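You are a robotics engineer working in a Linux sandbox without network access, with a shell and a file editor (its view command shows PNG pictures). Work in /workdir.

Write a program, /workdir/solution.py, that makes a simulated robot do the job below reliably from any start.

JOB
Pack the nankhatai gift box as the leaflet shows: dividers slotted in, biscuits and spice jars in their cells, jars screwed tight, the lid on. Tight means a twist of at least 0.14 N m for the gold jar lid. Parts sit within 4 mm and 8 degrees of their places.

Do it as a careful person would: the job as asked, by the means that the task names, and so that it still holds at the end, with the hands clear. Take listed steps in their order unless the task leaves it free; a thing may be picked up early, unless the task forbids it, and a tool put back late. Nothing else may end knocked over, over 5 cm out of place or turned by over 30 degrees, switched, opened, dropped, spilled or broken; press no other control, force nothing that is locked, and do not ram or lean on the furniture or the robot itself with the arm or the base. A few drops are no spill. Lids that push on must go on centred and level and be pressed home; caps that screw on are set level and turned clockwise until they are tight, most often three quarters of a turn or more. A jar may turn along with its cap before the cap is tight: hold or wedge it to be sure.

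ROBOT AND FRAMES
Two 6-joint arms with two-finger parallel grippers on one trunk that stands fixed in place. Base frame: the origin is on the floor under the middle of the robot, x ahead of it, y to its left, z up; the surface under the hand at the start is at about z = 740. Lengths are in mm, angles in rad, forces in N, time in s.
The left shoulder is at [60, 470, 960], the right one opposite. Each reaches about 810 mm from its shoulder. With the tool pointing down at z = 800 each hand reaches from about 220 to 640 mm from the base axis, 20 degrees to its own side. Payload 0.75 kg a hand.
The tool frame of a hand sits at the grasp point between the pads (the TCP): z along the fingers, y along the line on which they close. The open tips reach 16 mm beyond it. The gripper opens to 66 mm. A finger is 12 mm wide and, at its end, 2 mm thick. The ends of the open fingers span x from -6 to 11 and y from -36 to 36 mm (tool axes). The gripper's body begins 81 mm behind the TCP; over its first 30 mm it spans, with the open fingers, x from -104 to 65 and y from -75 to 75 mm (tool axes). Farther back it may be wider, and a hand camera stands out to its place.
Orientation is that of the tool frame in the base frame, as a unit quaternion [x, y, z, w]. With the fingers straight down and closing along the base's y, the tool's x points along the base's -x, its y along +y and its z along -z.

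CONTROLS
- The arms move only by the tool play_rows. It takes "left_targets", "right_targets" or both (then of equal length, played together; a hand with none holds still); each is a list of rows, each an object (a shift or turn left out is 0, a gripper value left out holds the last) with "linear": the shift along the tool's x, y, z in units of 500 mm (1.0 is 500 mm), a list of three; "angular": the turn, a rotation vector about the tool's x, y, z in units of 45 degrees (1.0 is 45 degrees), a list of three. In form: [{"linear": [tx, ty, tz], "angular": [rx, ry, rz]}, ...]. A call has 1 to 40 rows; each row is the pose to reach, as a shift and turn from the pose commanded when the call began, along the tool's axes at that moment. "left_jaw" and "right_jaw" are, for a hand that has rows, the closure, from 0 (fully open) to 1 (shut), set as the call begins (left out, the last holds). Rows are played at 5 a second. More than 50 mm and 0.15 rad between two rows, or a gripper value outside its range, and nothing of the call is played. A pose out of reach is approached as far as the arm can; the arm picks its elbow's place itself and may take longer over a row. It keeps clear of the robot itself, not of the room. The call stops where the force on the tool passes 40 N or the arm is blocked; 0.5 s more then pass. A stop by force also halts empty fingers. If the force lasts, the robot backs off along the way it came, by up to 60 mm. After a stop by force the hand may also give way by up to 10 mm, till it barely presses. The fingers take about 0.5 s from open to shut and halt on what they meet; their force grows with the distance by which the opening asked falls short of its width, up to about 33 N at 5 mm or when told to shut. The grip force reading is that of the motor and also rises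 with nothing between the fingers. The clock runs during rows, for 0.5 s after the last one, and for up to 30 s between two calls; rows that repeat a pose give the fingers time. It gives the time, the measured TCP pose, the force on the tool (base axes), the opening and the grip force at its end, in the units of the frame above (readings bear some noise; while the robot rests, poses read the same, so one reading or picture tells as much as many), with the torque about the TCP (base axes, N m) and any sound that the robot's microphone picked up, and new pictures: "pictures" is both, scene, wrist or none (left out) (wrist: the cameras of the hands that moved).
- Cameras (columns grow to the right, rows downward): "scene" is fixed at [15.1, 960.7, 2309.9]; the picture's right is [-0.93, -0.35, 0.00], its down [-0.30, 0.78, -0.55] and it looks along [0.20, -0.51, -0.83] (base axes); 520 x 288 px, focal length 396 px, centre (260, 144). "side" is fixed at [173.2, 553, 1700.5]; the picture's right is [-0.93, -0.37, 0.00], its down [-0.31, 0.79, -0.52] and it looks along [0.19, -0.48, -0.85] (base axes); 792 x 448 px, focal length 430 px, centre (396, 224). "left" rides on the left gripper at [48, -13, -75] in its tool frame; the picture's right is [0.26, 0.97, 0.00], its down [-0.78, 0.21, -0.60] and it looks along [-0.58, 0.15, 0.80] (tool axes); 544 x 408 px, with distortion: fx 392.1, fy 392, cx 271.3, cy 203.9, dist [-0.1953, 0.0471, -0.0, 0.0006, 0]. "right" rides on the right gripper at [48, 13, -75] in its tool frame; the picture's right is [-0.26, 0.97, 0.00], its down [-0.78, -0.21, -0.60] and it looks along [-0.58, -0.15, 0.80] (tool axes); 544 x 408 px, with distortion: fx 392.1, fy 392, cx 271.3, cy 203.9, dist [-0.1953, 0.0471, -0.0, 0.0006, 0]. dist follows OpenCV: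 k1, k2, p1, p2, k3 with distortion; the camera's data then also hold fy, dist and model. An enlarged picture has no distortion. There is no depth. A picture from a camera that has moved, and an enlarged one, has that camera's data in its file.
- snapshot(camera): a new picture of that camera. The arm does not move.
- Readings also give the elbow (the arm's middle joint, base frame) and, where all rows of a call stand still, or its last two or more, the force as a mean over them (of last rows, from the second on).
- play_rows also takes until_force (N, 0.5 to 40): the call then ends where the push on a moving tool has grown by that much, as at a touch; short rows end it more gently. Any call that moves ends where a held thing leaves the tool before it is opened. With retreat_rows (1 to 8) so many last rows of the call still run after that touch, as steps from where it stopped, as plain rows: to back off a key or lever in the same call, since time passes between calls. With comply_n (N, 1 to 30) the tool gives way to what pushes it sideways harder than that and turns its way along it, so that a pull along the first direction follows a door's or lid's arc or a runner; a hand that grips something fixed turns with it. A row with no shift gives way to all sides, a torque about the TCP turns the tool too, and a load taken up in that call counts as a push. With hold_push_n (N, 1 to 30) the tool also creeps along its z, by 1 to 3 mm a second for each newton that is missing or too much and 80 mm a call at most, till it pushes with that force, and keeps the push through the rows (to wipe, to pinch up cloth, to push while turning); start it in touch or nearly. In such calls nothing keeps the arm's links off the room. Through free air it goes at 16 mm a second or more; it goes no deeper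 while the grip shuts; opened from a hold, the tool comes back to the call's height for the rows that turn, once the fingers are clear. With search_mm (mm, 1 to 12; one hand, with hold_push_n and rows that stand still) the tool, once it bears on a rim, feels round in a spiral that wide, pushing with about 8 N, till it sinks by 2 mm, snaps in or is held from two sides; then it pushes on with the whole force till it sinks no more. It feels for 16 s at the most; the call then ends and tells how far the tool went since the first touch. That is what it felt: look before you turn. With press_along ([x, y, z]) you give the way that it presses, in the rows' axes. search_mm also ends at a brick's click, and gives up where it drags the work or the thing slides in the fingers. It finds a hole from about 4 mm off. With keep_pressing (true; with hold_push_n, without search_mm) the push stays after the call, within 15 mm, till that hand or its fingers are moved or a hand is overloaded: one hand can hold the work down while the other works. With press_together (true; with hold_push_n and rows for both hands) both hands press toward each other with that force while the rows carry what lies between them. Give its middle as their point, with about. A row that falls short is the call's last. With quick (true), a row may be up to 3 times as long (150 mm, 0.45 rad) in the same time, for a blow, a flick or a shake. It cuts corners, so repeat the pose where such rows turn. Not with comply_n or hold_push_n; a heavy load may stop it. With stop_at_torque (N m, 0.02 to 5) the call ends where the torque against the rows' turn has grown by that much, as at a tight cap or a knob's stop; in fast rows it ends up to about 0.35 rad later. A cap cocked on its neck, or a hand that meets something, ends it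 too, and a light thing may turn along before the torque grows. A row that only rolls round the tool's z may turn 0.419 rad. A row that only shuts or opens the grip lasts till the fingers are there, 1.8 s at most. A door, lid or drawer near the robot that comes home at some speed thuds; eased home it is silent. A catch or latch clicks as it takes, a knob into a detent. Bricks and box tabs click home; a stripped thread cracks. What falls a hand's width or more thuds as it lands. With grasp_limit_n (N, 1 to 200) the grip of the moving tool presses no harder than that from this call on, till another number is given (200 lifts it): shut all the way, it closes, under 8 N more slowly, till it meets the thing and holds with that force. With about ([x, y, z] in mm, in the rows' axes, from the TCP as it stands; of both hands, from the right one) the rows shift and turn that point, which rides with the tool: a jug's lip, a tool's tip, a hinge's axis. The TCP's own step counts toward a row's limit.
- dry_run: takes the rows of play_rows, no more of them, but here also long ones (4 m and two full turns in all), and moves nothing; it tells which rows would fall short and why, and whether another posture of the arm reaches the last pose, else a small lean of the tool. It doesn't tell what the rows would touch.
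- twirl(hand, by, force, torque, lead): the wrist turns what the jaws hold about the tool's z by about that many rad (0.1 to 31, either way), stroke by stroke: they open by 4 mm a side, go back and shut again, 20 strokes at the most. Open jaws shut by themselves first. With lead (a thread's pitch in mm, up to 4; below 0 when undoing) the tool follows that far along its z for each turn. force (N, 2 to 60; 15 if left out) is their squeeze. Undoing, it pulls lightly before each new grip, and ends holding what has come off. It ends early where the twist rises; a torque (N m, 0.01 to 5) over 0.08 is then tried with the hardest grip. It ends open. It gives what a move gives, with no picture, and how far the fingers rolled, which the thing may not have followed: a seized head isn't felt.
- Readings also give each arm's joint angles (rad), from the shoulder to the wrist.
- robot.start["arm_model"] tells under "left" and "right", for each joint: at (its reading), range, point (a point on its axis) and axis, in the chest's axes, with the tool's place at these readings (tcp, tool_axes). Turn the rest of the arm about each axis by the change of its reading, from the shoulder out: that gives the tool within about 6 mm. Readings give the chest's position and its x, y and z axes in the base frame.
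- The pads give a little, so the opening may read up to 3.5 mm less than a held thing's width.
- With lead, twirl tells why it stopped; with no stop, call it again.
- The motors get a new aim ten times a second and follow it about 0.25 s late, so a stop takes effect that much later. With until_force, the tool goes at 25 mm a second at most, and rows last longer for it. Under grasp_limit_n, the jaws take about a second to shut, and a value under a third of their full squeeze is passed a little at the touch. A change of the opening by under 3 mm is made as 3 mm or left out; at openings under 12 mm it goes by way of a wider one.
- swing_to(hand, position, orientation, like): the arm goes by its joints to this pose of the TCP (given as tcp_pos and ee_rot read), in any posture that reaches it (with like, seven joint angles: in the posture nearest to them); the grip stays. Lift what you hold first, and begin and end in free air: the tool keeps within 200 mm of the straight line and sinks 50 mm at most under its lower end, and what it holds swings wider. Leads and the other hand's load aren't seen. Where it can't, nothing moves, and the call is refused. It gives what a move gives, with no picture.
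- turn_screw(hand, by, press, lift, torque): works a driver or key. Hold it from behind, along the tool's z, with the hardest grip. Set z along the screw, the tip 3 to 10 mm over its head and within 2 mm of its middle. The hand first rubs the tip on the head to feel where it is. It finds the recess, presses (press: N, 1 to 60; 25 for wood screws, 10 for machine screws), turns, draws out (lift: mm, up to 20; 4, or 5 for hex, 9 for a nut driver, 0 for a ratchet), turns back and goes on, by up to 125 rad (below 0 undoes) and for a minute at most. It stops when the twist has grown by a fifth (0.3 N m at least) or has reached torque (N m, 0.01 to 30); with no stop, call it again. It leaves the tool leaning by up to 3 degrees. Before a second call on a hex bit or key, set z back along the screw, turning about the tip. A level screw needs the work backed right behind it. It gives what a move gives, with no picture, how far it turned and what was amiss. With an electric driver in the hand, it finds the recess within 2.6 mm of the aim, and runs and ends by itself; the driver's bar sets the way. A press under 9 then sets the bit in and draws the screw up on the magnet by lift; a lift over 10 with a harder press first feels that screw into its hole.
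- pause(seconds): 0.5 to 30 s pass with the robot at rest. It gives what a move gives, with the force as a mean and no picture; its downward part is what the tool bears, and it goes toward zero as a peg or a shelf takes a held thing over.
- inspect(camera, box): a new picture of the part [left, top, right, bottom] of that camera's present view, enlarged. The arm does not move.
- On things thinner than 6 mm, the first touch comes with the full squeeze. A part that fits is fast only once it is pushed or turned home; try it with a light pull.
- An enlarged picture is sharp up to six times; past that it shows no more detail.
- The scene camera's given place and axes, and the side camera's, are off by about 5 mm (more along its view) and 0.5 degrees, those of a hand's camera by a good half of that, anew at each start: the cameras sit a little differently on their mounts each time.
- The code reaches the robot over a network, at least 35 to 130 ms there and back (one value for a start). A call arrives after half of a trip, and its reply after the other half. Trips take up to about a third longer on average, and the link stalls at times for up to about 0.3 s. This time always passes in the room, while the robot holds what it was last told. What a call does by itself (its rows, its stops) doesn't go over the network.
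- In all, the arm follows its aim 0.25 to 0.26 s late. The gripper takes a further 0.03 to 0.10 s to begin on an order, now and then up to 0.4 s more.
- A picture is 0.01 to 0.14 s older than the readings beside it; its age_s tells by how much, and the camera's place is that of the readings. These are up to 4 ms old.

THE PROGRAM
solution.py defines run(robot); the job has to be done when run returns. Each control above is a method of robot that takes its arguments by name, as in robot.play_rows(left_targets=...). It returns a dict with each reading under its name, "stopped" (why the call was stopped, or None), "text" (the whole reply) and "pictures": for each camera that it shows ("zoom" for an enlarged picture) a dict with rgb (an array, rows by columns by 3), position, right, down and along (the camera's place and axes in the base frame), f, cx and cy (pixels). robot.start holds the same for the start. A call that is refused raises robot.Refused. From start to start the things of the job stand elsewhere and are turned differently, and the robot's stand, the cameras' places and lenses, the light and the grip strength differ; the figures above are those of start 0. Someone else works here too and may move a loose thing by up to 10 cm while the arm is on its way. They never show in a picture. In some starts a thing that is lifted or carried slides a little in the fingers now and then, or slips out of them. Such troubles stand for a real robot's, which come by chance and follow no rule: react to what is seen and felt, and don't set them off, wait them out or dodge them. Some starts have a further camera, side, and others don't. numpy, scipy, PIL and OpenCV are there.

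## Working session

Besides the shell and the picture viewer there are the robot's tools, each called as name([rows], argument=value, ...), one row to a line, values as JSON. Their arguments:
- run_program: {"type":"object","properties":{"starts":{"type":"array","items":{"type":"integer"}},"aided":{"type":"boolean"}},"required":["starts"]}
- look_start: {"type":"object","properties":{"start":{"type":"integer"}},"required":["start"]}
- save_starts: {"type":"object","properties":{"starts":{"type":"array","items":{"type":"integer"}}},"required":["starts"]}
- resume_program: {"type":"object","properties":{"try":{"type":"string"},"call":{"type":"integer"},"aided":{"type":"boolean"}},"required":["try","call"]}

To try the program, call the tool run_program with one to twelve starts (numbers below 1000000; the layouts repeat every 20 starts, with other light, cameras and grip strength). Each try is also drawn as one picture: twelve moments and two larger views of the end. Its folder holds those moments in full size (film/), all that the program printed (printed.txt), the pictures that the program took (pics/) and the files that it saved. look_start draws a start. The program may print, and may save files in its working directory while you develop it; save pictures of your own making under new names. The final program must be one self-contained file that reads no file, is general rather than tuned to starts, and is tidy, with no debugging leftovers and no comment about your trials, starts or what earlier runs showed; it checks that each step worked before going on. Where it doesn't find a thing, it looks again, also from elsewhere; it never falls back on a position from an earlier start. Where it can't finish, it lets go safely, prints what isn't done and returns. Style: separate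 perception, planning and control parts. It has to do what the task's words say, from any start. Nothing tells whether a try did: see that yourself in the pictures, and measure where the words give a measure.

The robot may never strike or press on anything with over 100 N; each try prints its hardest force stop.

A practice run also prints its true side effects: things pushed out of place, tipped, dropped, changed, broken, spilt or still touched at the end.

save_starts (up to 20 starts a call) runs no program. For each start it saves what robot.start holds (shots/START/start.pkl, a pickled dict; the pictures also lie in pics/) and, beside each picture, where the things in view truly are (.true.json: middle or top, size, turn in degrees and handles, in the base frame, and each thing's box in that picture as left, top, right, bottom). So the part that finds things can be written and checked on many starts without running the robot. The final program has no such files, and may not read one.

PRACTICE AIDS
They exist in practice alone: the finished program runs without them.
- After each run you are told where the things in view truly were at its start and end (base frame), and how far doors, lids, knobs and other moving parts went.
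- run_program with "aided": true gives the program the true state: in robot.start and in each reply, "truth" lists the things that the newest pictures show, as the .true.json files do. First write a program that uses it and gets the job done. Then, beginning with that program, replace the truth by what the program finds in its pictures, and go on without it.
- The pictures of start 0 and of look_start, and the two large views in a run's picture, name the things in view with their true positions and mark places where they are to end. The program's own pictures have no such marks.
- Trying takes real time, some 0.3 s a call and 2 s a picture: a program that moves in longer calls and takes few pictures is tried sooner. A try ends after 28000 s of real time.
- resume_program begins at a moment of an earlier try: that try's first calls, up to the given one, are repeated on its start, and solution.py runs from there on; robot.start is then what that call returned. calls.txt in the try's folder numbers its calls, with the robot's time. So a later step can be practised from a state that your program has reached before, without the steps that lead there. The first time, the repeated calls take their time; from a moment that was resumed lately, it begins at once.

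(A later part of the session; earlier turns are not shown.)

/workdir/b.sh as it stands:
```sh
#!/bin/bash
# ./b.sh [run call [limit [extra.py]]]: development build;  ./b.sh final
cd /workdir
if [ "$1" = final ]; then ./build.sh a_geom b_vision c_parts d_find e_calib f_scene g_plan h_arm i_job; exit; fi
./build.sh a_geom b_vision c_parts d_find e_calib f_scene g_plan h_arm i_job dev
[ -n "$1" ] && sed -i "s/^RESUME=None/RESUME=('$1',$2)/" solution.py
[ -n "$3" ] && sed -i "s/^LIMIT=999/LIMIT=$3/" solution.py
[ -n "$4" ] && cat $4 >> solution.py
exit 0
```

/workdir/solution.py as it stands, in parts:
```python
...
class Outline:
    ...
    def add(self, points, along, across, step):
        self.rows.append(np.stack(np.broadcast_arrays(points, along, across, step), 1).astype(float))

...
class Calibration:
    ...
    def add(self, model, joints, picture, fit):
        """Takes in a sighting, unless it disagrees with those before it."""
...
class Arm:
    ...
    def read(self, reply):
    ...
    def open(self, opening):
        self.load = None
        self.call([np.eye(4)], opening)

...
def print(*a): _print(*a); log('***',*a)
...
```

```bash
cd /workdir && sed -i '/^    ROLL = np.eye(6)\[5\]$/d' src/h_arm.py && ./b.sh final && python3 -m pyflakes solution.py 2>&1 | head; cat ev.py; sed -n 1,420p solution.py
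```

```text
python3.13: No module named pyflakes
"""ev.py RUN... : end errors from the last logged truth;  ev.py - : from pasted 'truly, at the end' lines"""
import re,sys,pickle,numpy as np
def judge(items,label):
    b=next(x for x in items if x[0]=='gift box'); a=np.radians(b[2]); R=np.array([[np.cos(a),np.sin(a)],[-np.sin(a),np.cos(a)]])
    s=next(x for x in items if 'saffron' in x[0]); flip=-1 if (R@(s[1][:2]-b[1][:2]))[0]>0 else 1
    P={'long':[(0,28.75),(0,-28.75)],'short':[(31.25,0),(-31.25,0)],'saffron':[(-62.5,0)],'pistachio':[(0,0)],'clove':[(62.5,0)],'cocoa':[(-62.5,57.5),(62.5,-57.5)],'rose':[(0,57.5),(0,-57.5)],'cardamom':[(62.5,57.5),(-62.5,-57.5)],'box lid':[(0,0)],'jar lid':[(-62.5,0),(0,0),(62.5,0)]}
    Z={'long':756.5,'short':756.5,'saffron':768,'pistachio':768,'clove':768,'cocoa':762,'rose':762,'cardamom':762,'box lid':784,'jar lid':787}
    out=[];worst=(0,'');wy=0
    for n,c,y in items:
        k=next((k for k in P if k in n),None)
        if k is None: continue
        p=flip*R@(c[:2]-b[1][:2]); d=min(np.linalg.norm(p-q) for q in P[k]); dz=c[2]-Z[k]; e=np.hypot(d,dz)
        per=180 if k in('long','short') else 90; dy=(y-b[2]-90*(k=='short')+per/2)%per-per/2 if k in('long','short','saffron','pistachio','clove','box lid') else 0
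        if k=='box lid': dy=(y-b[2]+90)%180-90
        worst=max(worst,(e,k)); wy=max(wy,abs(dy))
        if e>2.9 or abs(dy)>4: out.append('%s %.1f/%+.0f/%+.0f'%(k,d,dz,dy))
    print(label,'n',len(items),'worst %.1f %s, turn %.0f'%(*worst,wy),out)
if sys.argv[1]=='-':
    for i,l in enumerate(sys.stdin):
        it=[(m[0].strip(),np.array(eval(m[1])),float(m[2])) for m in re.findall(r'([a-z ]+) middle (\[[^\]]*\]), turned (-?[\d.]+)',l)]
        if it: judge(it,i)
else:
    for r in sys.argv[1:]:
        f=open(r+'/truth.pkl','rb')
        while 1:
            try: n,t=pickle.load(f)
            except EOFError: break
        try: judge([(x['name'],np.array(x['centre'],float),x['yaw']) for x in t],r)
        except StopIteration: print(r,'no box')
"""Packs the nankhatai gift box in the order of its leaflet.

The hands calibrate themselves on the box, find the parts with their cameras,
and look at every part before, while and after they carry it.
Lengths are in mm; a pose is a 4 x 4 matrix in the base frame.
"""
import itertools
from contextlib import suppress
from dataclasses import dataclass, replace

import cv2
import numpy as np
from scipy import ndimage, sparse
from scipy.optimize import least_squares
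from scipy.spatial import ConvexHull
from scipy.spatial.transform import Rotation

# =============================================================================
# Geometry
# =============================================================================

DEG = np.pi / 180
EX, EY, EZ = np.eye(3)


def turn(rotvec):
    return Rotation.from_rotvec(rotvec).as_matrix()


def rotvec(matrix):
    return Rotation.from_matrix(matrix[:3, :3]).as_rotvec()


def about(axis):
    """The function that gives the rotations about this axis for one angle or many."""
    cross = np.cross(np.eye(3), axis)
    square = cross @ cross

    def rotation(angle):
        angle = np.asarray(angle, float)[..., None, None]
        return np.eye(3) + np.sin(angle) * cross + (1 - np.cos(angle)) * square
    return rotation


rot_x, rot_y, rot_z = map(about, np.eye(3))


def pose(position=(0, 0, 0), rotation=np.eye(3)):
    out = np.zeros(np.broadcast_shapes(np.shape(position)[:-1], rotation.shape[:-2]) + (4, 4))
    out[..., :3, :3], out[..., :3, 3], out[..., 3, 3] = rotation, position, 1
    return out


def flat_pose(x, y, z, yaw=0.0):
    return pose(np.stack(np.broadcast_arrays(x, y, z), -1), rot_z(yaw))


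def inverse(a):
    return pose(-a[:3, :3].T @ a[:3, 3], a[:3, :3].T)


def apply(a, points):
    return np.asarray(points, float) @ a[:3, :3].T + a[:3, 3]


def apply_each(poses, points):
    return points @ np.swapaxes(poses[..., :3, :3], -1, -2) + poses[..., None, :3, 3]


def shifted(a, shift):
    return pose(a[..., :3, 3] + shift, a[..., :3, :3])


def nudged(a, step):
    """The pose shifted by step[:3] and turned about its own origin by step[3:] (base axes)."""
    return pose(a[:3, 3] + step[:3], turn(step[3:]) @ a[:3, :3])


def difference(a, b):
    """The step that nudges b to a."""
    return np.r_[a[:3, 3] - b[:3, 3], rotvec(a[:3, :3] @ b[:3, :3].T)]


def is_slight(step, shift, angle):
    return norm(step[:3]) < shift and norm(step[3:]) < angle


def yaw_of(a):
    return np.arctan2(a[..., 1, 0] - a[..., 0, 1], a[..., 0, 0] + a[..., 1, 1])


def tilt_of(a):
    return np.arccos(np.minimum(1.0, abs(a[..., 2, 2])))


def facing_like(a, b):
    """The pose, or the same turned half round, whichever has its x axis nearer to that of b."""
    return a if a[:3, 0] @ b[:3, 0] >= 0 else a @ flat_pose(0, 0, 0, np.pi)


def wrapped(angle, period=2 * np.pi):
    return (angle + period / 2) % period - period / 2


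def norm(v):
    return np.linalg.norm(v, axis=-1)


def unit(v):
    return v / np.maximum(norm(v), 1e-9)[..., None]


def grid(*axes):
    """Every combination of these values, one in each row."""
    return np.stack(np.meshgrid(*axes, indexing="ij"), -1).reshape(-1, len(axes)).astype(float)


def aligning(a, b):
    """The least rotation that takes the direction a to the direction b."""
    axis = np.cross(a, b)
    return turn(unit(axis) * np.arctan2(norm(axis), a @ b))


def orthonormal(matrix):
    u, _, v = np.linalg.svd(matrix)
    return u @ v


TOOL_DOWN = rot_y(np.pi)


class Kinematics:
    """Closed-form kinematics with the lengths of robot.start["arm_model"]; both arms' angles count the same way."""

    def __init__(self, start, side):
        model = start["arm_model"][side]
        joints = np.any(model["axis"], 1)
        points = np.array(model["point"])[joints] + start["chest position"]
        sense = np.sign(model["axis"][0][2]) ** np.array([1, 0, 0, 1, 0, 1])
        self.limits = np.sort(np.array(model["range"])[joints] * sense[:, None], 1)
        self.shoulder = points[1]
        upper = points[2] - points[1]
        self.upper = norm(upper)
        self.crank = np.arctan2(norm(upper[:2]) * np.sign(upper[:2] @ (points[4] - points[1])[:2]),
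                                upper[2]) - model["at"][1]
        self.fore = norm(points[4] - points[2])
        self.hand = norm(np.add(model["tcp"], start["chest position"]) - points[4])

    def forward(self, joints):
        q = np.moveaxis(joints, -1, 0)
        swing = rot_z(q[0])
        fore = swing @ rot_y(q[1] + q[2])
        tool = fore @ rot_z(q[3]) @ rot_y(q[4]) @ rot_z(q[5])
        upper = swing @ rot_y(q[1] + self.crank)
        return pose(self.shoulder + self.upper * upper[..., 2] + self.fore * fore[..., 2]
                    + self.hand * tool[..., 2], tool)

    def inverse(self, tool, least_bend=0.0):
        """Joint angles with the elbow up and the wrist bent down; past its reach the arm falls short."""
        wrist = tool[..., :3, 3] - self.hand * tool[..., :3, 2] - self.shoulder
        heading = np.arctan2(wrist[..., 1], wrist[..., 0])
        bend = np.arccos(np.clip((norm(wrist) ** 2 - self.upper ** 2 - self.fore ** 2)
                                 / (2 * self.upper * self.fore), -1, np.cos(least_bend)))
        upper = (np.arctan2(norm(wrist[..., :2]), wrist[..., 2])
                 - np.arctan2(self.fore * np.sin(bend), self.upper + self.fore * np.cos(bend)))
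        m = rot_y(-upper - bend) @ rot_z(-heading) @ tool[..., :3, :3]
        return np.stack([heading, upper - self.crank, bend + self.crank, np.arctan2(m[..., 1, 2], m[..., 0, 2]),
                         np.arccos(np.clip(m[..., 2, 2], -1, 1)), np.arctan2(m[..., 2, 1], -m[..., 2, 0])], -1)


# =============================================================================
# Perception: pictures and the fitting of outlines to them
# =============================================================================

def tones(rgb):
    """Redness, yellowness and brightness as logarithms: their steps don't depend on the light."""
    log = np.log(np.asarray(rgb, np.float32) + 4)
    return np.stack([log[..., 0] - log[..., 1], log[..., 1] - log[..., 2], log.mean(-1)], -1)


def sample(image, pixels):
    grid = pixels.reshape(len(pixels), -1, 2).astype(np.float32)
    out = cv2.remap(image, grid, None, cv2.INTER_LINEAR, borderMode=cv2.BORDER_REPLICATE)
    return out.reshape(pixels.shape[:-1] + image.shape[2:])


class Picture:
    """A picture with the true pose of its camera and a mask of what the fingers hide."""

    def __init__(self, shot, camera, cast=np.zeros(3, np.float32)):
        self.camera = camera
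        self.rgb = shot["rgb"].astype(np.float32)
        self.tones = tones(cv2.GaussianBlur(self.rgb, (0, 0), 0.7)) - cast
        self.size = np.array(self.rgb.shape[1::-1])
        self.focal = np.array([shot["f"], shot.get("fy", shot["f"])])
        self.centre = np.array([shot["cx"], shot["cy"]]) - 0.5
        self.dist = np.array(shot.get("dist", np.zeros(5)))
        self.hidden = np.zeros(self.rgb.shape[:2], np.uint8)

    def project(self, points):
        local = (np.asarray(points, float) - self.camera[:3, 3]) @ self.camera[:3, :3]
        flat = local[..., :2] / np.maximum(local[..., 2:], 1.0)
        x, y = flat[..., 0], flat[..., 1]
        k1, k2, p1, p2, k3 = self.dist
        r2 = np.minimum(x * x + y * y, 1.5)
        gain = 1 + r2 * (k1 + r2 * (k2 + r2 * k3))
        bent = np.stack([x * gain + 2 * p1 * x * y + p2 * (r2 + 2 * x * x),
                         y * gain + 2 * p2 * x * y + p1 * (r2 + 2 * y * y)], -1)
        return bent * self.focal + self.centre

    def shows(self, pixels, margin=3):
        inside = np.all((pixels > margin) & (pixels < self.size - 1 - margin), -1)
        index = np.clip(pixels, 0, self.size - 1).astype(int)
        return inside & (self.hidden[index[..., 1], index[..., 0]] == 0)

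    def hide(self, points, margin=3):
        """Masks the convex body with these corners."""
        hull = cv2.convexHull(np.clip(self.project(points), -4000, 4000).astype(np.int32))
        cv2.fillConvexPoly(self.hidden, hull, 1)
        cv2.polylines(self.hidden, [hull], True, 1, 2 * margin)


ANY = np.zeros(3)
ROUGHNESS = 0.45
RADIAL = np.array([rot_z(angle)[:, 0] for angle in np.arange(48) * np.pi / 24])


class Outline:
    """Points on a part's visible edges, in its own frame.

    Each has the edge's direction, the way across it and the step in tones that is
    expected that way (zero where any step will do).
    """

    def __init__(self, spacing=6.0):
        self.rows, self.spacing = [], np.clip(spacing, 2.0, 6.0)

    def add(self, points, along, across, step):
        self.rows.append(np.stack(np.broadcast_arrays(points, along, across, step), 1).astype(float))

    def line(self, a, b, across, step, spacing=None, along=None):
        count = max(2, int(round(norm(b - a) / (spacing or self.spacing))))
        points = a + np.outer((np.arange(count) + 0.5) / count, b - a)
        self.add(points, unit(b - a if along is None else along), across, step)

    def ring(self, radius, height, step, keep=slice(None)):
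        """A level circle; keep picks some of its points."""
        self.add(radius * RADIAL[keep] + height * EZ, np.cross(EZ, RADIAL[keep]), RADIAL[keep], step)

    def contour(self, eye, core, first, second, rounding):
        """What stands out against the background of a rounded edge between two square faces."""
        core, first, second = np.broadcast_arrays(core, first, second)
        along = np.cross(first, second)
        normal = unit(np.cross(along, core - eye))
        a, b = (normal * first).sum(1), (normal * second).sum(1)
        keep = a * b > 0
        normal = (normal * np.sign(a)[:, None])[keep]
        self.add(core[keep] + rounding * normal, along[keep], normal, ANY)

    def include(self, outline, at, eye):
        """Adds the outline of another part that has this pose in this one's frame."""
        self.add(*outline(apply(inverse(at), eye)).arrays(at))

    def arrays(self, part_pose):
        rows = np.concatenate(self.rows)
        rotation = part_pose[:3, :3].T
        return apply(part_pose, rows[:, 0]), rows[:, 1] @ rotation, rows[:, 2] @ rotation, rows[:, 3]


@dataclass
class Block:
    """A cuboid, with rounded upright edges, that stands for a thing in checks of sight and clearance."""
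    pose: np.ndarray
    half: np.ndarray
    rounding: float = 0.0

    def cuts(self, eye, points):
        """Which lines of sight from the eye to the points pass through the block."""
        local = inverse(self.pose)
        start = apply(local, eye)
        way = apply(local, points) - start
        way = np.where(abs(way) < 1e-6, 1e-6, way)
        a, b = (-self.half - start) / way, (self.half - start) / way
        enter, leave = np.minimum(a, b).max(1), np.maximum(a, b).min(1)
        return (enter < leave) & (leave > 0) & (enter < 1 - 1.0 / norm(way))

    def aside(self, points):
        """How far the points lie beside the block, whatever their height; below 0 within it."""
        flat = abs((points - self.pose[:3, 3]) @ self.pose[:3, :2]) - self.half[:2] + self.rounding
        return norm(np.maximum(flat, 0)) + np.minimum(flat.max(-1), 0) - self.rounding

    def distance(self, points):
        side, above = self.aside(points), abs((points - self.pose[:3, 3]) @ self.pose[:3, 2]) - self.half[2]
        return np.hypot(np.maximum(side, 0), np.maximum(above, 0)) + np.minimum(np.maximum(side, above), 0)

    def faces(self, spacing):
        """Points all over its top and its bottom."""
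        xs, ys = (np.linspace(-half, half, int(2 * half / spacing) + 2) for half in self.half[:2])
        return apply(self.pose, grid(xs, ys, (-self.half[2], self.half[2])))


def find_edges(picture, pixels, normals, steps, reach):
    """Distance along each normal to the best edge within reach pixels, and whether there is one."""
    offsets = np.arange(-reach - 3, reach + 3.01, 0.5)
    sideways = np.stack([normals[:, 1], -normals[:, 0]], 1)
    grid = (pixels[:, None, None] + offsets[None, :, None, None] * normals[:, None, None]
            + np.array([-1, 0, 1])[None, None, :, None] * sideways[:, None, None])
    profile = sample(picture.tones, grid).mean(2)
    change = profile[:, 6:] - profile[:, :-6]
    size = (steps ** 2).sum(1)[:, None]
    strength = np.where(size > 0, (change * steps[:, None]).sum(2) / np.maximum(size, 1e-6),
                        norm(change * [3.5, 3.5, 2.5]))[:, 3:-3]
    near = offsets[6:-6]
    peak = strength >= ndimage.maximum_filter1d(strength, 5, axis=1)
    best = (np.minimum(strength, 1.2) * peak * (1 - 0.4 * (near / (reach + 1)) ** 2)).argmax(1)
    rows = np.arange(len(pixels))
    colours = sample(picture.rgb, grid).mean(2)[rows[:, None], best[:, None] + np.arange(1, 12)]
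    span = colours[:, -1] - colours[:, 0]
    mix = ((colours - colours[:, :1]) * span[:, None]).sum(2) / ((span ** 2).sum(1)[:, None] + 1e-6)
    distance = near[best] + 2.75 - 0.5 * np.clip(mix, 0, 1).sum(1)
    found = (strength[rows, best] > 0.3) & picture.shows(pixels + distance[:, None] * normals, 2)
    return distance, found


@dataclass
class Fit:
    """A part's fitted pose, the information behind it and how much of its outline matched."""
    pose: np.ndarray
    information: np.ndarray
    matched: int
    seen: int
    weakest: float  # the share that matched among the edges across the level direction in which it is least

    @property
    def share(self):
        return self.matched / max(self.seen, 1)

    @property
    def merit(self):
        return self.matched * self.share

    def good(self, share, count):
        return self.share >= share and self.matched >= count


def edge_equations(picture, outline, part_pose, reach, blocks):
    """Linear equations for the nudge that lays the outline on the picture's edges, and which have found an edge.

    Their unit, and that of reach, is a pixel or the outlines' own roughness, whichever is larger.
    """
    eye = picture.camera[:3, 3]
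    points, along, across, steps = outline(apply(inverse(part_pose), eye)).arrays(part_pose)
    pixels = picture.project(points)
    seen = picture.shows(pixels)
    for block in blocks:
        seen &= ~block.cuts(eye, points)
    if not seen.any():
        return np.zeros((0, 6)), np.zeros(0), np.zeros(0, bool)
    points, along, across, steps, pixels = (a[seen] for a in (points, along, across, steps, pixels))
    slope = (picture.project(points[:, None] + 0.1 * np.eye(3)) - pixels[:, None]) * 10
    tangent = unit(np.einsum("ni,nij->nj", along, slope))
    normals = np.stack([-tangent[:, 1], tangent[:, 0]], 1)
    normals *= np.where(np.einsum("ni,nij,nj->n", across, slope, normals) < 0, -1, 1)[:, None]
    grain = max(1.0, ROUGHNESS * picture.focal[0] / np.median(norm(points - eye)))
    distance, found = find_edges(picture, pixels, normals, steps, round(reach * grain))
    gain = np.einsum("nij,nj->ni", slope, normals) / grain
    return np.hstack([gain, np.cross(points - part_pose[:3, 3], gain)]), distance / grain, found


def fit_outline(pictures, outline, guess, spread, reaches=(10, 6, 3, 2), blocks=(), start=None, axes=np.eye(3)):
    """Fits a part's pose to pictures. spread (mm, rad, along these axes) says how far it may be from the guess."""
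    frame = np.kron(np.eye(2), axes)
    prior = frame / np.square(spread) @ frame.T
    current = guess if start is None else start
    for reach in reaches:
        parts = [edge_equations(p, outline, current, reach, blocks) for p in pictures]
        gain, distance, found = map(np.concatenate, zip(*parts))
        off, step = difference(current, guess), np.zeros(6)
        for scale in np.geomspace(reach, max(0.5, reach / 6), 6):
            weight = found / (1 + ((distance - gain @ step) / scale) ** 2) / max(1.0, scale ** 2)
            information = (gain.T * weight) @ gain
            step = np.linalg.solve(information + prior, (gain.T * weight) @ distance - prior @ off)
        current = nudged(current, step)
    matches, ways = found & (abs(distance - gain @ step) < 1.2), unit(gain[:, :2])
    shares = np.linalg.eigvals(np.linalg.solve(ways.T @ ways + 2 * np.eye(2), ways[matches].T @ ways[matches]))
    return Fit(current, information, int(matches.sum()), len(found), shares.real.min())


# =============================================================================
# Perception: the shapes of the parts (each part's origin is the middle of its foot)
# =============================================================================

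TABLE = 740.0
BOX_FOOT = np.array([106.0, 98.5])      # half sizes; x is the box's long way
BOX_OUTER = np.array([100.5, 93.0])
BOX_INNER = np.array([92.5, 85.0])
BOX_FLOOR, BOX_RIM = 6.3, 27.0
GROOVE_AT = np.array([31.25, 28.75])
GROOVE_HALF = 1.65

GOLD, WOOD, WHITE, RED = np.array([[0.13, 0.69, 0], [0.24, 0.37, 0], [0, 0.09, 0], [1.3, -0.1, 0]])
DARKER = np.array([0, 0, -0.35])


def walls():
    """For each side of a rectangle: its axis, its outward normal and its direction."""
    return [(axis, sign * np.eye(3)[axis], np.eye(3)[1 - axis]) for axis in (0, 1) for sign in (1, -1)]


def box_outline(eye):
    out = Outline(norm(eye) / 45)
    for axis, normal, along in walls():
        inner, outer, foot, groove = BOX_INNER[axis], BOX_OUTER[axis], BOX_FOOT[axis], GROOVE_AT[1 - axis]
        side = eye @ normal

        def edge(offset, height, a, b, across, step):
            base = offset * normal + height * EZ
            out.line(base + a * along, base + b * along, across, step)

        end = BOX_INNER[1 - axis] - 3
```

```bash
cd /workdir && cat > unused.py <<'E'
import ast,re,collections
src=open('solution.py').read(); t=ast.parse(src)
names=set()
for n in ast.walk(t):
    if isinstance(n,(ast.FunctionDef,ast.ClassDef)): names.add(n.name)
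    elif isinstance(n,ast.Name) and isinstance(n.ctx,ast.Store): names.add(n.id)
    elif isinstance(n,ast.Attribute) and isinstance(n.ctx,ast.Store): names.add(n.attr)
    elif isinstance(n,ast.alias): names.add(n.asname or n.name)
    elif isinstance(n,ast.arg): names.add(n.arg)
loads=collections.Counter()
for n in ast.walk(t):
    if isinstance(n,ast.Name) and isinstance(n.ctx,ast.Load): loads[n.id]+=1
    elif isinstance(n,ast.Attribute) and isinstance(n.ctx,ast.Load): loads[n.attr]+=1
print([n for n in sorted(names) if not loads[n]])
E
python3 unused.py; grep -n "open(\|pickle\|truth\|print(" solution.py; awk 'length>120' solution.py | wc -l; wc -l solution.py; sed -n 420,800p solution.py
```

```text
['_', '__init__', '__post_init__', 'run']
1940:    def open(self, opening):
2113:                print(f"The {thing.kind.name} isn't in its place.")
2135:                print(f"Trouble: {trouble}.")
2200:        arm.open(WALL_GRIP.release)
2255:            taker.open(grip.opening)
2263:        giver.open(load.grip.release)
2300:            print(f"The {thing.kind.name} has caught on something.")
2365:        arm.open(grip.release)
2384:            print("The box lid isn't home.")
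2414:            arm.open(grip.release)
2418:        arm.open(grip.release)
2459:            arm.open(min(arm.gap + 10, Arm.OPEN))
2471:            print(f"More trouble: {trouble}.")
2479:        print(f"Giving up: {trouble}.")
2486:        print(f"The hands aren't clear: {trouble}.")
2488:    print("Not done: " + "; ".join(left) + "." if left else "The box is packed and closed.")
0
2488 solution.py
        end = BOX_INNER[1 - axis] - 3
        for a, b in ((-end, -groove - 5), (5 - groove, groove - 5), (groove + 5, end)):
            edge(inner, BOX_FLOOR if side < inner else BOX_RIM, a, b, -normal, WHITE - GOLD)
            if side < inner - 25:
                edge(inner, BOX_RIM, a, b, -normal - EZ, DARKER)
        end = BOX_OUTER[1 - axis] - 2
        covered = (outer - side) * (BOX_RIM - BOX_FLOOR) / max(eye[2] - BOX_RIM, 1.0)
        if side > outer:
            edge(outer, BOX_FLOOR, -end, end, normal, RED - GOLD)
        elif covered < foot - outer - 2:
            edge(outer, BOX_RIM, -end, end, normal, RED - GOLD)
        elif covered > foot - outer + 1:
            edge(outer, BOX_RIM, -end, end, normal, WOOD - GOLD)
        if side > outer + 25:
            edge(outer, BOX_RIM, -end, end, normal - EZ, DARKER)
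        if side < inner - 25:
            for at, lip in itertools.product((-groove, groove), (-1, 1)):
                base = inner * normal + (at + lip * GROOVE_HALF) * along
                out.line(base + (BOX_FLOOR + 2) * EZ, base + (BOX_RIM - 4) * EZ, -lip * along, DARKER, 2.5)
    return out


DIVIDER_HALF, DIVIDER_TOP = 1.25, 21.0


def divider_outline(eye, length, notch_at, notches_up):
    """The long edges and, where the face is seen, the ends and the notches' lips (sought lengthwise)."""
    out = Outline(norm(eye) / 45)
    side, end = np.copysign(1, eye[1]) * EY, length / 2
    near, far, top = side * DIVIDER_HALF, -side * DIVIDER_HALF, DIVIDER_TOP * EZ
    for a, b in ((4 - end, -notch_at - 5), (5 - notch_at, notch_at - 5), (notch_at + 5, end - 4)):
        out.line(a * EX + far + top, b * EX + far + top, EZ - side, ANY)
        out.line(a * EX + near + top, b * EX + near + top, side - EZ, DARKER)
        out.line(a * EX + near, b * EX + near, side - EZ, ANY)
    for sign in (-1, 1) if abs(eye[1]) > 0.22 * eye[2] else ():
        base = sign * end * EX + (far if sign * eye[0] > end else near)
        out.line(base + 4 * EZ, base + 17 * EZ, sign * EX, ANY, 1.5, np.cross(EX, eye))
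        for lip in (-1, 1):
            base = (sign * notch_at + lip * GROOVE_HALF) * EX + near + (12 if notches_up else 4) * EZ
            out.line(base, base + 5 * EZ, -lip * EX, ANY, 1.5, np.cross(EX, eye))
    return out


def fallen_divider_outline(eye, length, notch_at, notches_up):
    """The border of the face that lies on top."""
    out = Outline(norm(eye) / 45)
    middle = np.copysign(DIVIDER_HALF, eye[1]) * EY + DIVIDER_TOP / 2 * EZ
    end, up = length / 2, EZ if notches_up else -EZ
    for a, b in ((4 - end, -notch_at - 5), (5 - notch_at, notch_at - 5), (notch_at + 5, end - 4)):
        for side in (EZ, -EZ):
            edge = middle + DIVIDER_TOP / 2 * side
            out.line(edge + a * EX, edge + b * EX, side, ANY)
    for way in (EX, -EX):
        out.line(middle + end * way - 7 * EZ, middle + end * way + 7 * EZ, way, ANY, 1.5)
        for lip in (-1, 1):
            base = middle + notch_at * way + lip * GROOVE_HALF * EX
            out.line(base + 1.5 * up, base + 7.5 * up, -lip * EX, ANY, 1.5)
    return out


JAR_HALF, JAR_SHOULDER, JAR_TOP, JAR_NECK, JAR_DISC = 23.0, 30.0, 44.0, 16.7, 14.5
FILL_HALF, FILL_TOP, FILL_ROUNDING = 20.6, 28.0, 2.5


def filling_outline(eye, neck_radius, neck_heights):
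    """The spice that fills a jar's body, where the neck doesn't hide it and the glass doesn't bend the view."""
    out = Outline()
    half, high = FILL_HALF - FILL_ROUNDING, FILL_TOP - FILL_ROUNDING
    for normal in RADIAL[::12]:
        along = np.cross(EZ, normal)
        top = half * normal + np.outer(np.arange(-15, 16, 3), along) + high * EZ
        passing = [norm((top + FILL_ROUNDING * normal + (eye - top) * (z - high) / (eye[2] - high))[:, :2])
                   for z in neck_heights]
        out.contour(eye, top[np.min(passing, 0) > neck_radius + 1], normal, EZ, FILL_ROUNDING)
        if 0 < eye @ normal - half < 0.4 * (eye[2] - high):
            out.add(top + 3.7 * normal + FILL_ROUNDING * EZ, along, normal, ANY)
        if norm(eye[:2]) > 0.4 * eye[2]:
            corner = half * (normal + along) + np.outer(np.linspace(12, high - 1, 5), EZ)
            out.contour(eye, corner, normal, along, FILL_ROUNDING)
    return out


def jar_outline(eye):
    out = filling_outline(eye, JAR_DISC, [JAR_TOP - 2])
    out.ring(JAR_DISC, JAR_TOP, ANY)
    return out


def fallen_jar_outline(eye):
    """The contours of the filling and of the neck, and the disc in the neck where it is seen."""
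    out = Outline()
    filling = Block(pose(16.5 * EZ), np.array([FILL_HALF, FILL_HALF, 13.5]))
    for first, second in itertools.combinations(np.vstack([np.eye(3), -np.eye(3)]), 2):
        along = np.cross(first, second)
        if along.any() and abs(unit(eye) @ along) < 0.8:
            core = (filling.half - FILL_ROUNDING) * (first + second + np.outer(np.linspace(-0.85, 0.85, 9), along))
            out.contour(eye, apply(filling.pose, core), first, second, FILL_ROUNDING)
    for side in np.outer([1, -1], unit(np.cross(EZ, eye))):
        neck = JAR_NECK * side + np.outer(np.linspace(34, JAR_TOP - 2, 7), EZ)
        out.add(neck[~filling.cuts(eye, neck)], EZ, side, ANY)
    if abs(eye[2] - JAR_TOP) > 0.15 * norm(eye):
        hidden = filling.cuts(eye, JAR_DISC * RADIAL + JAR_TOP * EZ)
        out.ring(JAR_DISC, JAR_TOP, ANY, np.flatnonzero(~hidden)[::2])
    return out


CAP_RADIUS, CAP_INSIDE, CAP_BEVEL, CAP_TOP = 21.0, 18.0, 11.1, 12.0
CAP_SET_ON, CAP_TIGHT = 37.7, 35.5      # the height of the cap's foot on its jar


def cap_outline(eye):
    out = Outline()
    near = RADIAL @ eye > CAP_RADIUS + 0.2 * eye[2]
    out.ring(CAP_RADIUS - 0.1, CAP_BEVEL, ANY, ~near)
    out.ring(CAP_RADIUS, CAP_BEVEL, DARKER, near)
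    out.ring(CAP_RADIUS, 0.3, ANY, near)
    return out


def upturned_cap_outline(eye):
    """The rim of a cap that lies open side up, and the dark wall within it on the far side."""
    out = Outline()
    near, far = RADIAL @ eye > CAP_RADIUS + 0.2 * eye[2], RADIAL @ eye < CAP_INSIDE - 0.15 * eye[2]
    out.ring(CAP_RADIUS - 0.3, CAP_TOP, ANY, slice(0, None, 2))
    out.ring(CAP_RADIUS, 0.9, ANY, np.flatnonzero(near)[::2])
    out.ring(CAP_INSIDE, CAP_TOP, -DARKER, far)
    out.ring(CAP_INSIDE, 3.0, DARKER, far)
    return out


def capped_jar_outline(eye, height):
    out = filling_outline(eye, CAP_RADIUS, [height, height + CAP_TOP])
    out.include(cap_outline, pose(height * EZ), eye)
    return out


CASE_RADIUS, CASE_INSIDE, CASE_FOOT, CASE_RIM, BISCUIT_TOP = 24.5, 23.4, 21.2, 20.7, 33.0
DOME, DOME_MIDDLE = np.array([21.8, 21.8, 14.0]), 20.0 * EZ


def dome_contour(eye):
    """The dome's contour (points, along, across), and how far out the lines of sight to it pass the rim's height."""
    sight = (eye - DOME_MIDDLE) / DOME
    axis, near = unit(sight), 1 / norm(sight)
    first = unit(np.cross(axis, EX + 0.1 * EY))
    radial = RADIAL[:, :2] @ [first, np.cross(axis, first)]
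    points = (near * axis + np.sqrt(1 - near ** 2) * radial) * DOME + DOME_MIDDLE
    at_rim = norm((points + (eye - points) * ((CASE_RIM - points[:, 2:]) / (eye[2] - points[:, 2:])))[:, :2])
    return np.array([points, unit(np.cross(axis, radial) * DOME), unit(radial / DOME)]), at_rim


def biscuit_outline(eye):
    """The biscuit's dome, the rim of its paper case beyond a dark gap, and the case's foot."""
    out = Outline()
    dome, at_rim = dome_contour(eye)
    out.add(*dome[:, at_rim < CASE_INSIDE - 0.5], DARKER)
    out.add(*dome[:, (at_rim > CASE_INSIDE + 1.5) & (dome[0, :, 2] > CASE_RIM)], ANY)
    rim = (CASE_INSIDE * RADIAL + CASE_RIM * EZ - DOME_MIDDLE) / DOME
    way = unit((eye - DOME_MIDDLE) / DOME - rim)
    nearest = np.maximum(-(rim * way).sum(1), 0)[:, None]
    out.ring(CASE_INSIDE, CASE_RIM, -DARKER, norm(rim + nearest * way) > 1.04)
    out.ring(CASE_FOOT, 0, ANY, RADIAL @ eye > CASE_FOOT + 0.35 * eye[2])
    return out


def fallen_biscuit_outline(eye):
    """The contour of the paper case, out to the crests of its pleats, and of the dome where it sticks out."""
    out, foot, height = Outline(2.0), CASE_FOOT + 0.5, CASE_RIM - 1.5
    facing = RADIAL @ eye > foot + (CASE_RADIUS - foot) * eye[2] / height
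    out.ring(foot, 0, ANY, facing | (eye[2] < 0))
    out.ring(CASE_RADIUS, height, ANY, facing | (eye[2] > 0.75 * norm(eye)))
    for radial in RADIAL[facing != np.roll(facing, 1)]:
        out.line(foot * radial, CASE_RADIUS * radial + height * EZ, radial, ANY)
    dome, at_rim = dome_contour(eye)
    out.add(*dome[:, (dome[0, :, 2] > height) & ((eye[2] > height) | (at_rim > CASE_RADIUS + 1))], ANY)
    return out


LID_HALF, LID_WINDOW = np.array([105.5, 98.0]), np.array([79.5, 72.0])
LID_WALL, LID_TOP = 3.8, 55.0
KNOB_RADIUS, KNOB_TOP = 12.0, 76.0
REDDER = np.array([0.9, -0.1, 0])


def lid_outline(eye):
    out = Outline(norm(eye) / 60)
    for axis, normal, along in walls():
        def edge(offset, height, end, across, step):
            base = offset * normal + height * EZ
            out.line(base - end * along, base + end * along, across, step)

        outer, end = LID_HALF[axis], LID_HALF[1 - axis] - 4
        if eye @ normal > outer:
            edge(outer, 0, end, normal - EZ, -REDDER)
        else:
            edge(outer, LID_TOP, end, normal, -REDDER)
        if eye @ normal > outer + 25:
            edge(outer, LID_TOP, end, normal - EZ, DARKER)
        if eye @ normal > -LID_WINDOW[axis]:
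            edge(LID_WINDOW[axis], LID_TOP, LID_WINDOW[1 - axis] - 4, normal, REDDER)
        foot = (outer - LID_WALL) * normal + np.outer(np.arange(-90, 91, 1.5 * out.spacing), along)
        at_window = foot + (eye - foot) * LID_TOP / eye[2]
        out.add(foot[np.all(abs(at_window[:, :2]) < LID_WINDOW - 2, 1)], along, normal, ANY)
    out.ring(KNOB_RADIUS - 2, KNOB_TOP, ANY, slice(0, None, 2))
    return out


FINGER = np.array([[16, -3, 9, 2], [-50, -29, 29, 28], [-70, -22, 22, 24]])   # z; back, front, thickness
PAD, PAD_HALF = np.array([2.0, 0, 10]), 6.0     # the middle of the fingers' ends, in the tool frame
FINGER_END = PAD + PAD_HALF * EZ


def finger_points(gap, sign, levels=FINGER[:, 0], across=2):
    """Points on one finger, a wedge that widens from its tip, in the tool frame."""
    sections = [[np.interp(-z, -FINGER[:, 0], column) for column in FINGER.T] for z in levels]
    return np.vstack([grid(np.linspace(back, front, across), sign * (gap / 2 + np.array([0, thickness])), [z])
                      for z, back, front, thickness in sections])


@dataclass(eq=False)
class Shape:
    outline: callable
    solids: list    # (half sizes, foot, top, rounding) of the blocks that it fills
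    middle: float   # the height at which its colour is seen
    turns: int      # how many ways round it looks the same
    proof: float    # the share of its outline that has to match before it counts as found
    standing: np.ndarray = None     # of a part that has fallen over: the standing part's frame in this one
    handicap: float = 0.0           # by how much its share counts for less than that of the standing part

    @property
    def is_fallen(self):
        return self.standing is not None

    @property
    def top(self):
        return self.solids[-1][2]

    @property
    def length(self):
        return 2 * self.solids[0][0][0]

    @property
    def is_strip(self):
        return self.length > 10 * self.solids[0][0][1]

    @property
    def alike(self):
        """The turns that leave it looking the same."""
        return flat_pose(0, 0, 0, np.arange(self.turns) * 2 * np.pi / self.turns)

    def nearest(self, at, other):
        """Of the poses that look like this one, the one nearest to the other."""
        return min(at @ self.alike, key=lambda turned: norm(difference(turned, other)))

    def is_clear(self, fit):
        return fit.good(min(self.proof, 0.55), 15)

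    def credit(self, fit):
        return fit.share - self.handicap - 4 * self.is_fallen / max(fit.seen, 1)

    def blocks(self, at):
        return [Block(at @ pose((0, 0, (foot + top) / 2)), np.r_[half, (top - foot) / 2], rounding)
                for half, foot, top, rounding in self.solids]

    def screens(self, at):
        """What of it may hide an edge from a camera; a divider is too thin and the lid has a window."""
        return [] if self.turns == 2 else self.blocks(at)


def disc(radius, foot, top):
    return (radius, radius), foot, top, radius


def divider_shape(length, notch_at, notches_up):
    return Shape(lambda eye: divider_outline(eye, length, notch_at, notches_up),
                 [((length / 2, DIVIDER_HALF), 0, DIVIDER_TOP, 0)], 14, 2, 0.62)


def capped_jar_shape(height):
    return Shape(lambda eye: capped_jar_outline(eye, height),
                 [JAR.solids[0], disc(CAP_RADIUS, height, height + CAP_TOP)], 35, 4, 0.5)


LONG, SHORT = divider_shape(192, GROOVE_AT[0], True), divider_shape(177, GROOVE_AT[1], False)
DIVIDERS = LONG, SHORT
JAR = Shape(jar_outline, [((JAR_HALF, JAR_HALF), 0, JAR_SHOULDER, 3), disc(18, JAR_SHOULDER, JAR_TOP)], 35, 4, 0.5)
CLOSED_JAR, TIGHT_JAR = capped_jar_shape(CAP_SET_ON), capped_jar_shape(CAP_TIGHT)
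CAP = Shape(cap_outline, [disc(CAP_RADIUS, 0, CAP_TOP)], CAP_TOP, 24, 0.6)
BISCUIT = Shape(biscuit_outline, [disc(CASE_RADIUS, 0, 24), disc(17, 24, BISCUIT_TOP)], 24, 24, 0.4)
LID = Shape(lid_outline, [(LID_HALF, 0, LID_TOP, 0), disc(KNOB_RADIUS, LID_TOP, KNOB_TOP)], LID_TOP, 2, 0.55)


def fallen_shape(outline, standing, half, top, turns=1):
    """A part that has fallen over counts as another shape, with its origin under its middle.

    Its few and plain edges match much else too, hence the handicap.
    """
    def seen_lying(eye):
        out = Outline()
        out.include(outline, standing, eye)
        return out
    return Shape(seen_lying, [(half, 0, top, 0)], top / 2, turns, 0.62, standing, 0.18)


def flat_divider(length, notch_at, notches_up):
    return fallen_shape(lambda eye: fallen_divider_outline(eye, length, notch_at, notches_up),
                        pose((0, -DIVIDER_TOP / 2, DIVIDER_HALF), rot_x(-np.pi / 2)),
                        (length / 2, DIVIDER_TOP / 2), 2 * DIVIDER_HALF)


def tipped(outline, waist, tilt, turns=1):
    """A jar or a biscuit, tipped by so many degrees about the point at this height on its axis."""
    standing = pose(JAR_HALF * EZ, rot_y(tilt * DEG)) @ pose(-waist * EZ)
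    return fallen_shape(outline, standing, (JAR_HALF, JAR_HALF), 2 * JAR_HALF, turns)


FALLEN = {LONG: [flat_divider(LONG.length, GROOVE_AT[0], True)],
          SHORT: [flat_divider(SHORT.length, GROOVE_AT[1], False)],
          JAR: [tipped(fallen_jar_outline, 17, *way) for way in ((90, 1), (180, JAR.turns))],
          CAP: [replace(CAP, outline=upturned_cap_outline, standing=pose(CAP_TOP * EZ, rot_y(np.pi)), handicap=-0.33)],
          BISCUIT: [tipped(fallen_biscuit_outline, 13, *way) for way in ((80, 1), (125, 1), (180, BISCUIT.turns))]}


def box_blocks(box):
    thickness = BOX_OUTER - BOX_INNER
    blocks = [Block(box @ pose(BOX_FLOOR / 2 * EZ), np.r_[BOX_FOOT, BOX_FLOOR / 2])]
    for axis, normal, along in walls():
        half = abs(normal) * thickness[axis] / 2 + along * BOX_OUTER[1 - axis] + BOX_RIM / 2 * EZ
        blocks.append(Block(box @ pose(normal * (BOX_OUTER[axis] - thickness[axis] / 2) + BOX_RIM / 2 * EZ), half))
    return blocks


@dataclass(eq=False)
class Colour:
    tones: list     # one or more looks
    spread: tuple

    def likeness(self, values):
        return np.exp(-0.5 * np.min([(((values - look) / self.spread) ** 2).sum(-1) for look in self.tones], 0))


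@dataclass(eq=False)
class Kind:
    name: str
    shape: Shape
    colour: Colour


LONG_DIVIDER = Kind("long divider", LONG, Colour([(0.13, 0.65, -0.7)], (0.15, 0.3, 0.8)))
SHORT_DIVIDER = Kind("short divider", SHORT, Colour([(0, 0.05, -0.5)], (0.12, 0.13, 0.8)))
SAFFRON = Kind("saffron jar", JAR, Colour([(0.6, 0.42, -0.62)], (0.16, 0.16, 0.5)))
PISTACHIO = Kind("pistachio jar", JAR, Colour([(-0.18, 0.56, -0.58)], (0.1, 0.2, 0.5)))
CLOVE = Kind("clove jar", JAR, Colour([(0.05, 0.04, -1.02)], (0.06, 0.09, 0.4)))
JAR_CAP = Kind("jar lid", CAP, Colour([(0.14, 0.74, -0.38), (0.06, 0.58, -0.1), (0, 0.38, 0.08)], (0.06, 0.12, 0.3)))
COCOA = Kind("cocoa biscuit", BISCUIT, Colour([(0.28, 0.22, -1.1)], (0.07, 0.1, 0.4)))
ROSE = Kind("rose biscuit", BISCUIT, Colour([(0.31, 0.02, -0.4), (0.16, 0.1, -0.1)], (0.07, 0.08, 0.35)))
CARDAMOM = Kind("cardamom biscuit", BISCUIT, Colour([(0.13, 0.47, -0.4), (0.03, 0.5, -0.15)], (0.045, 0.08, 0.3)))
BOX_LID = Kind("box lid", LID, Colour([(1.1, -0.1, -1.2)], (0.5, 0.3, 0.8)))

MAT = 8.0
TABLE_TOP = Colour([(0.15, 0.31, -0.25)], (0.06, 0.07, 0.4))
MATS = Colour([(-0.31, -0.26, -0.65)], (0.13, 0.14, 0.5)), Colour([(-0.06, -0.02, -0.88)], (0.045, 0.06, 0.3))
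PAPER = Colour([(0, 0.05, -0.1)], (0.06, 0.08, 0.3))
SHADED_GOLD = Colour([(0.18, 0.95, -0.85)], (0.1, 0.3, 0.5))
EMPTY_CELL = Colour([(0, 0.1, -0.3)], (0.06, 0.08, 0.3))


# =============================================================================
# Perception: finding things on the table
# =============================================================================

WORK_AREA = np.array([[180.0, -680.0], [820.0, 680.0]])
UPRIGHT = [8, 8, 1.5, 0.003, 0.003, 0.15]
LEANING = [8, 8, 5, 0.2, 0.2, 0.2]
ANY_WAY = [12, 12, 10, 0.3, 0.3, 0.3]


class TopView:
    """An area seen from straight above at one height, put together from pictures."""

    def __init__(self, pictures, height, area=WORK_AREA, step=2.0):
```

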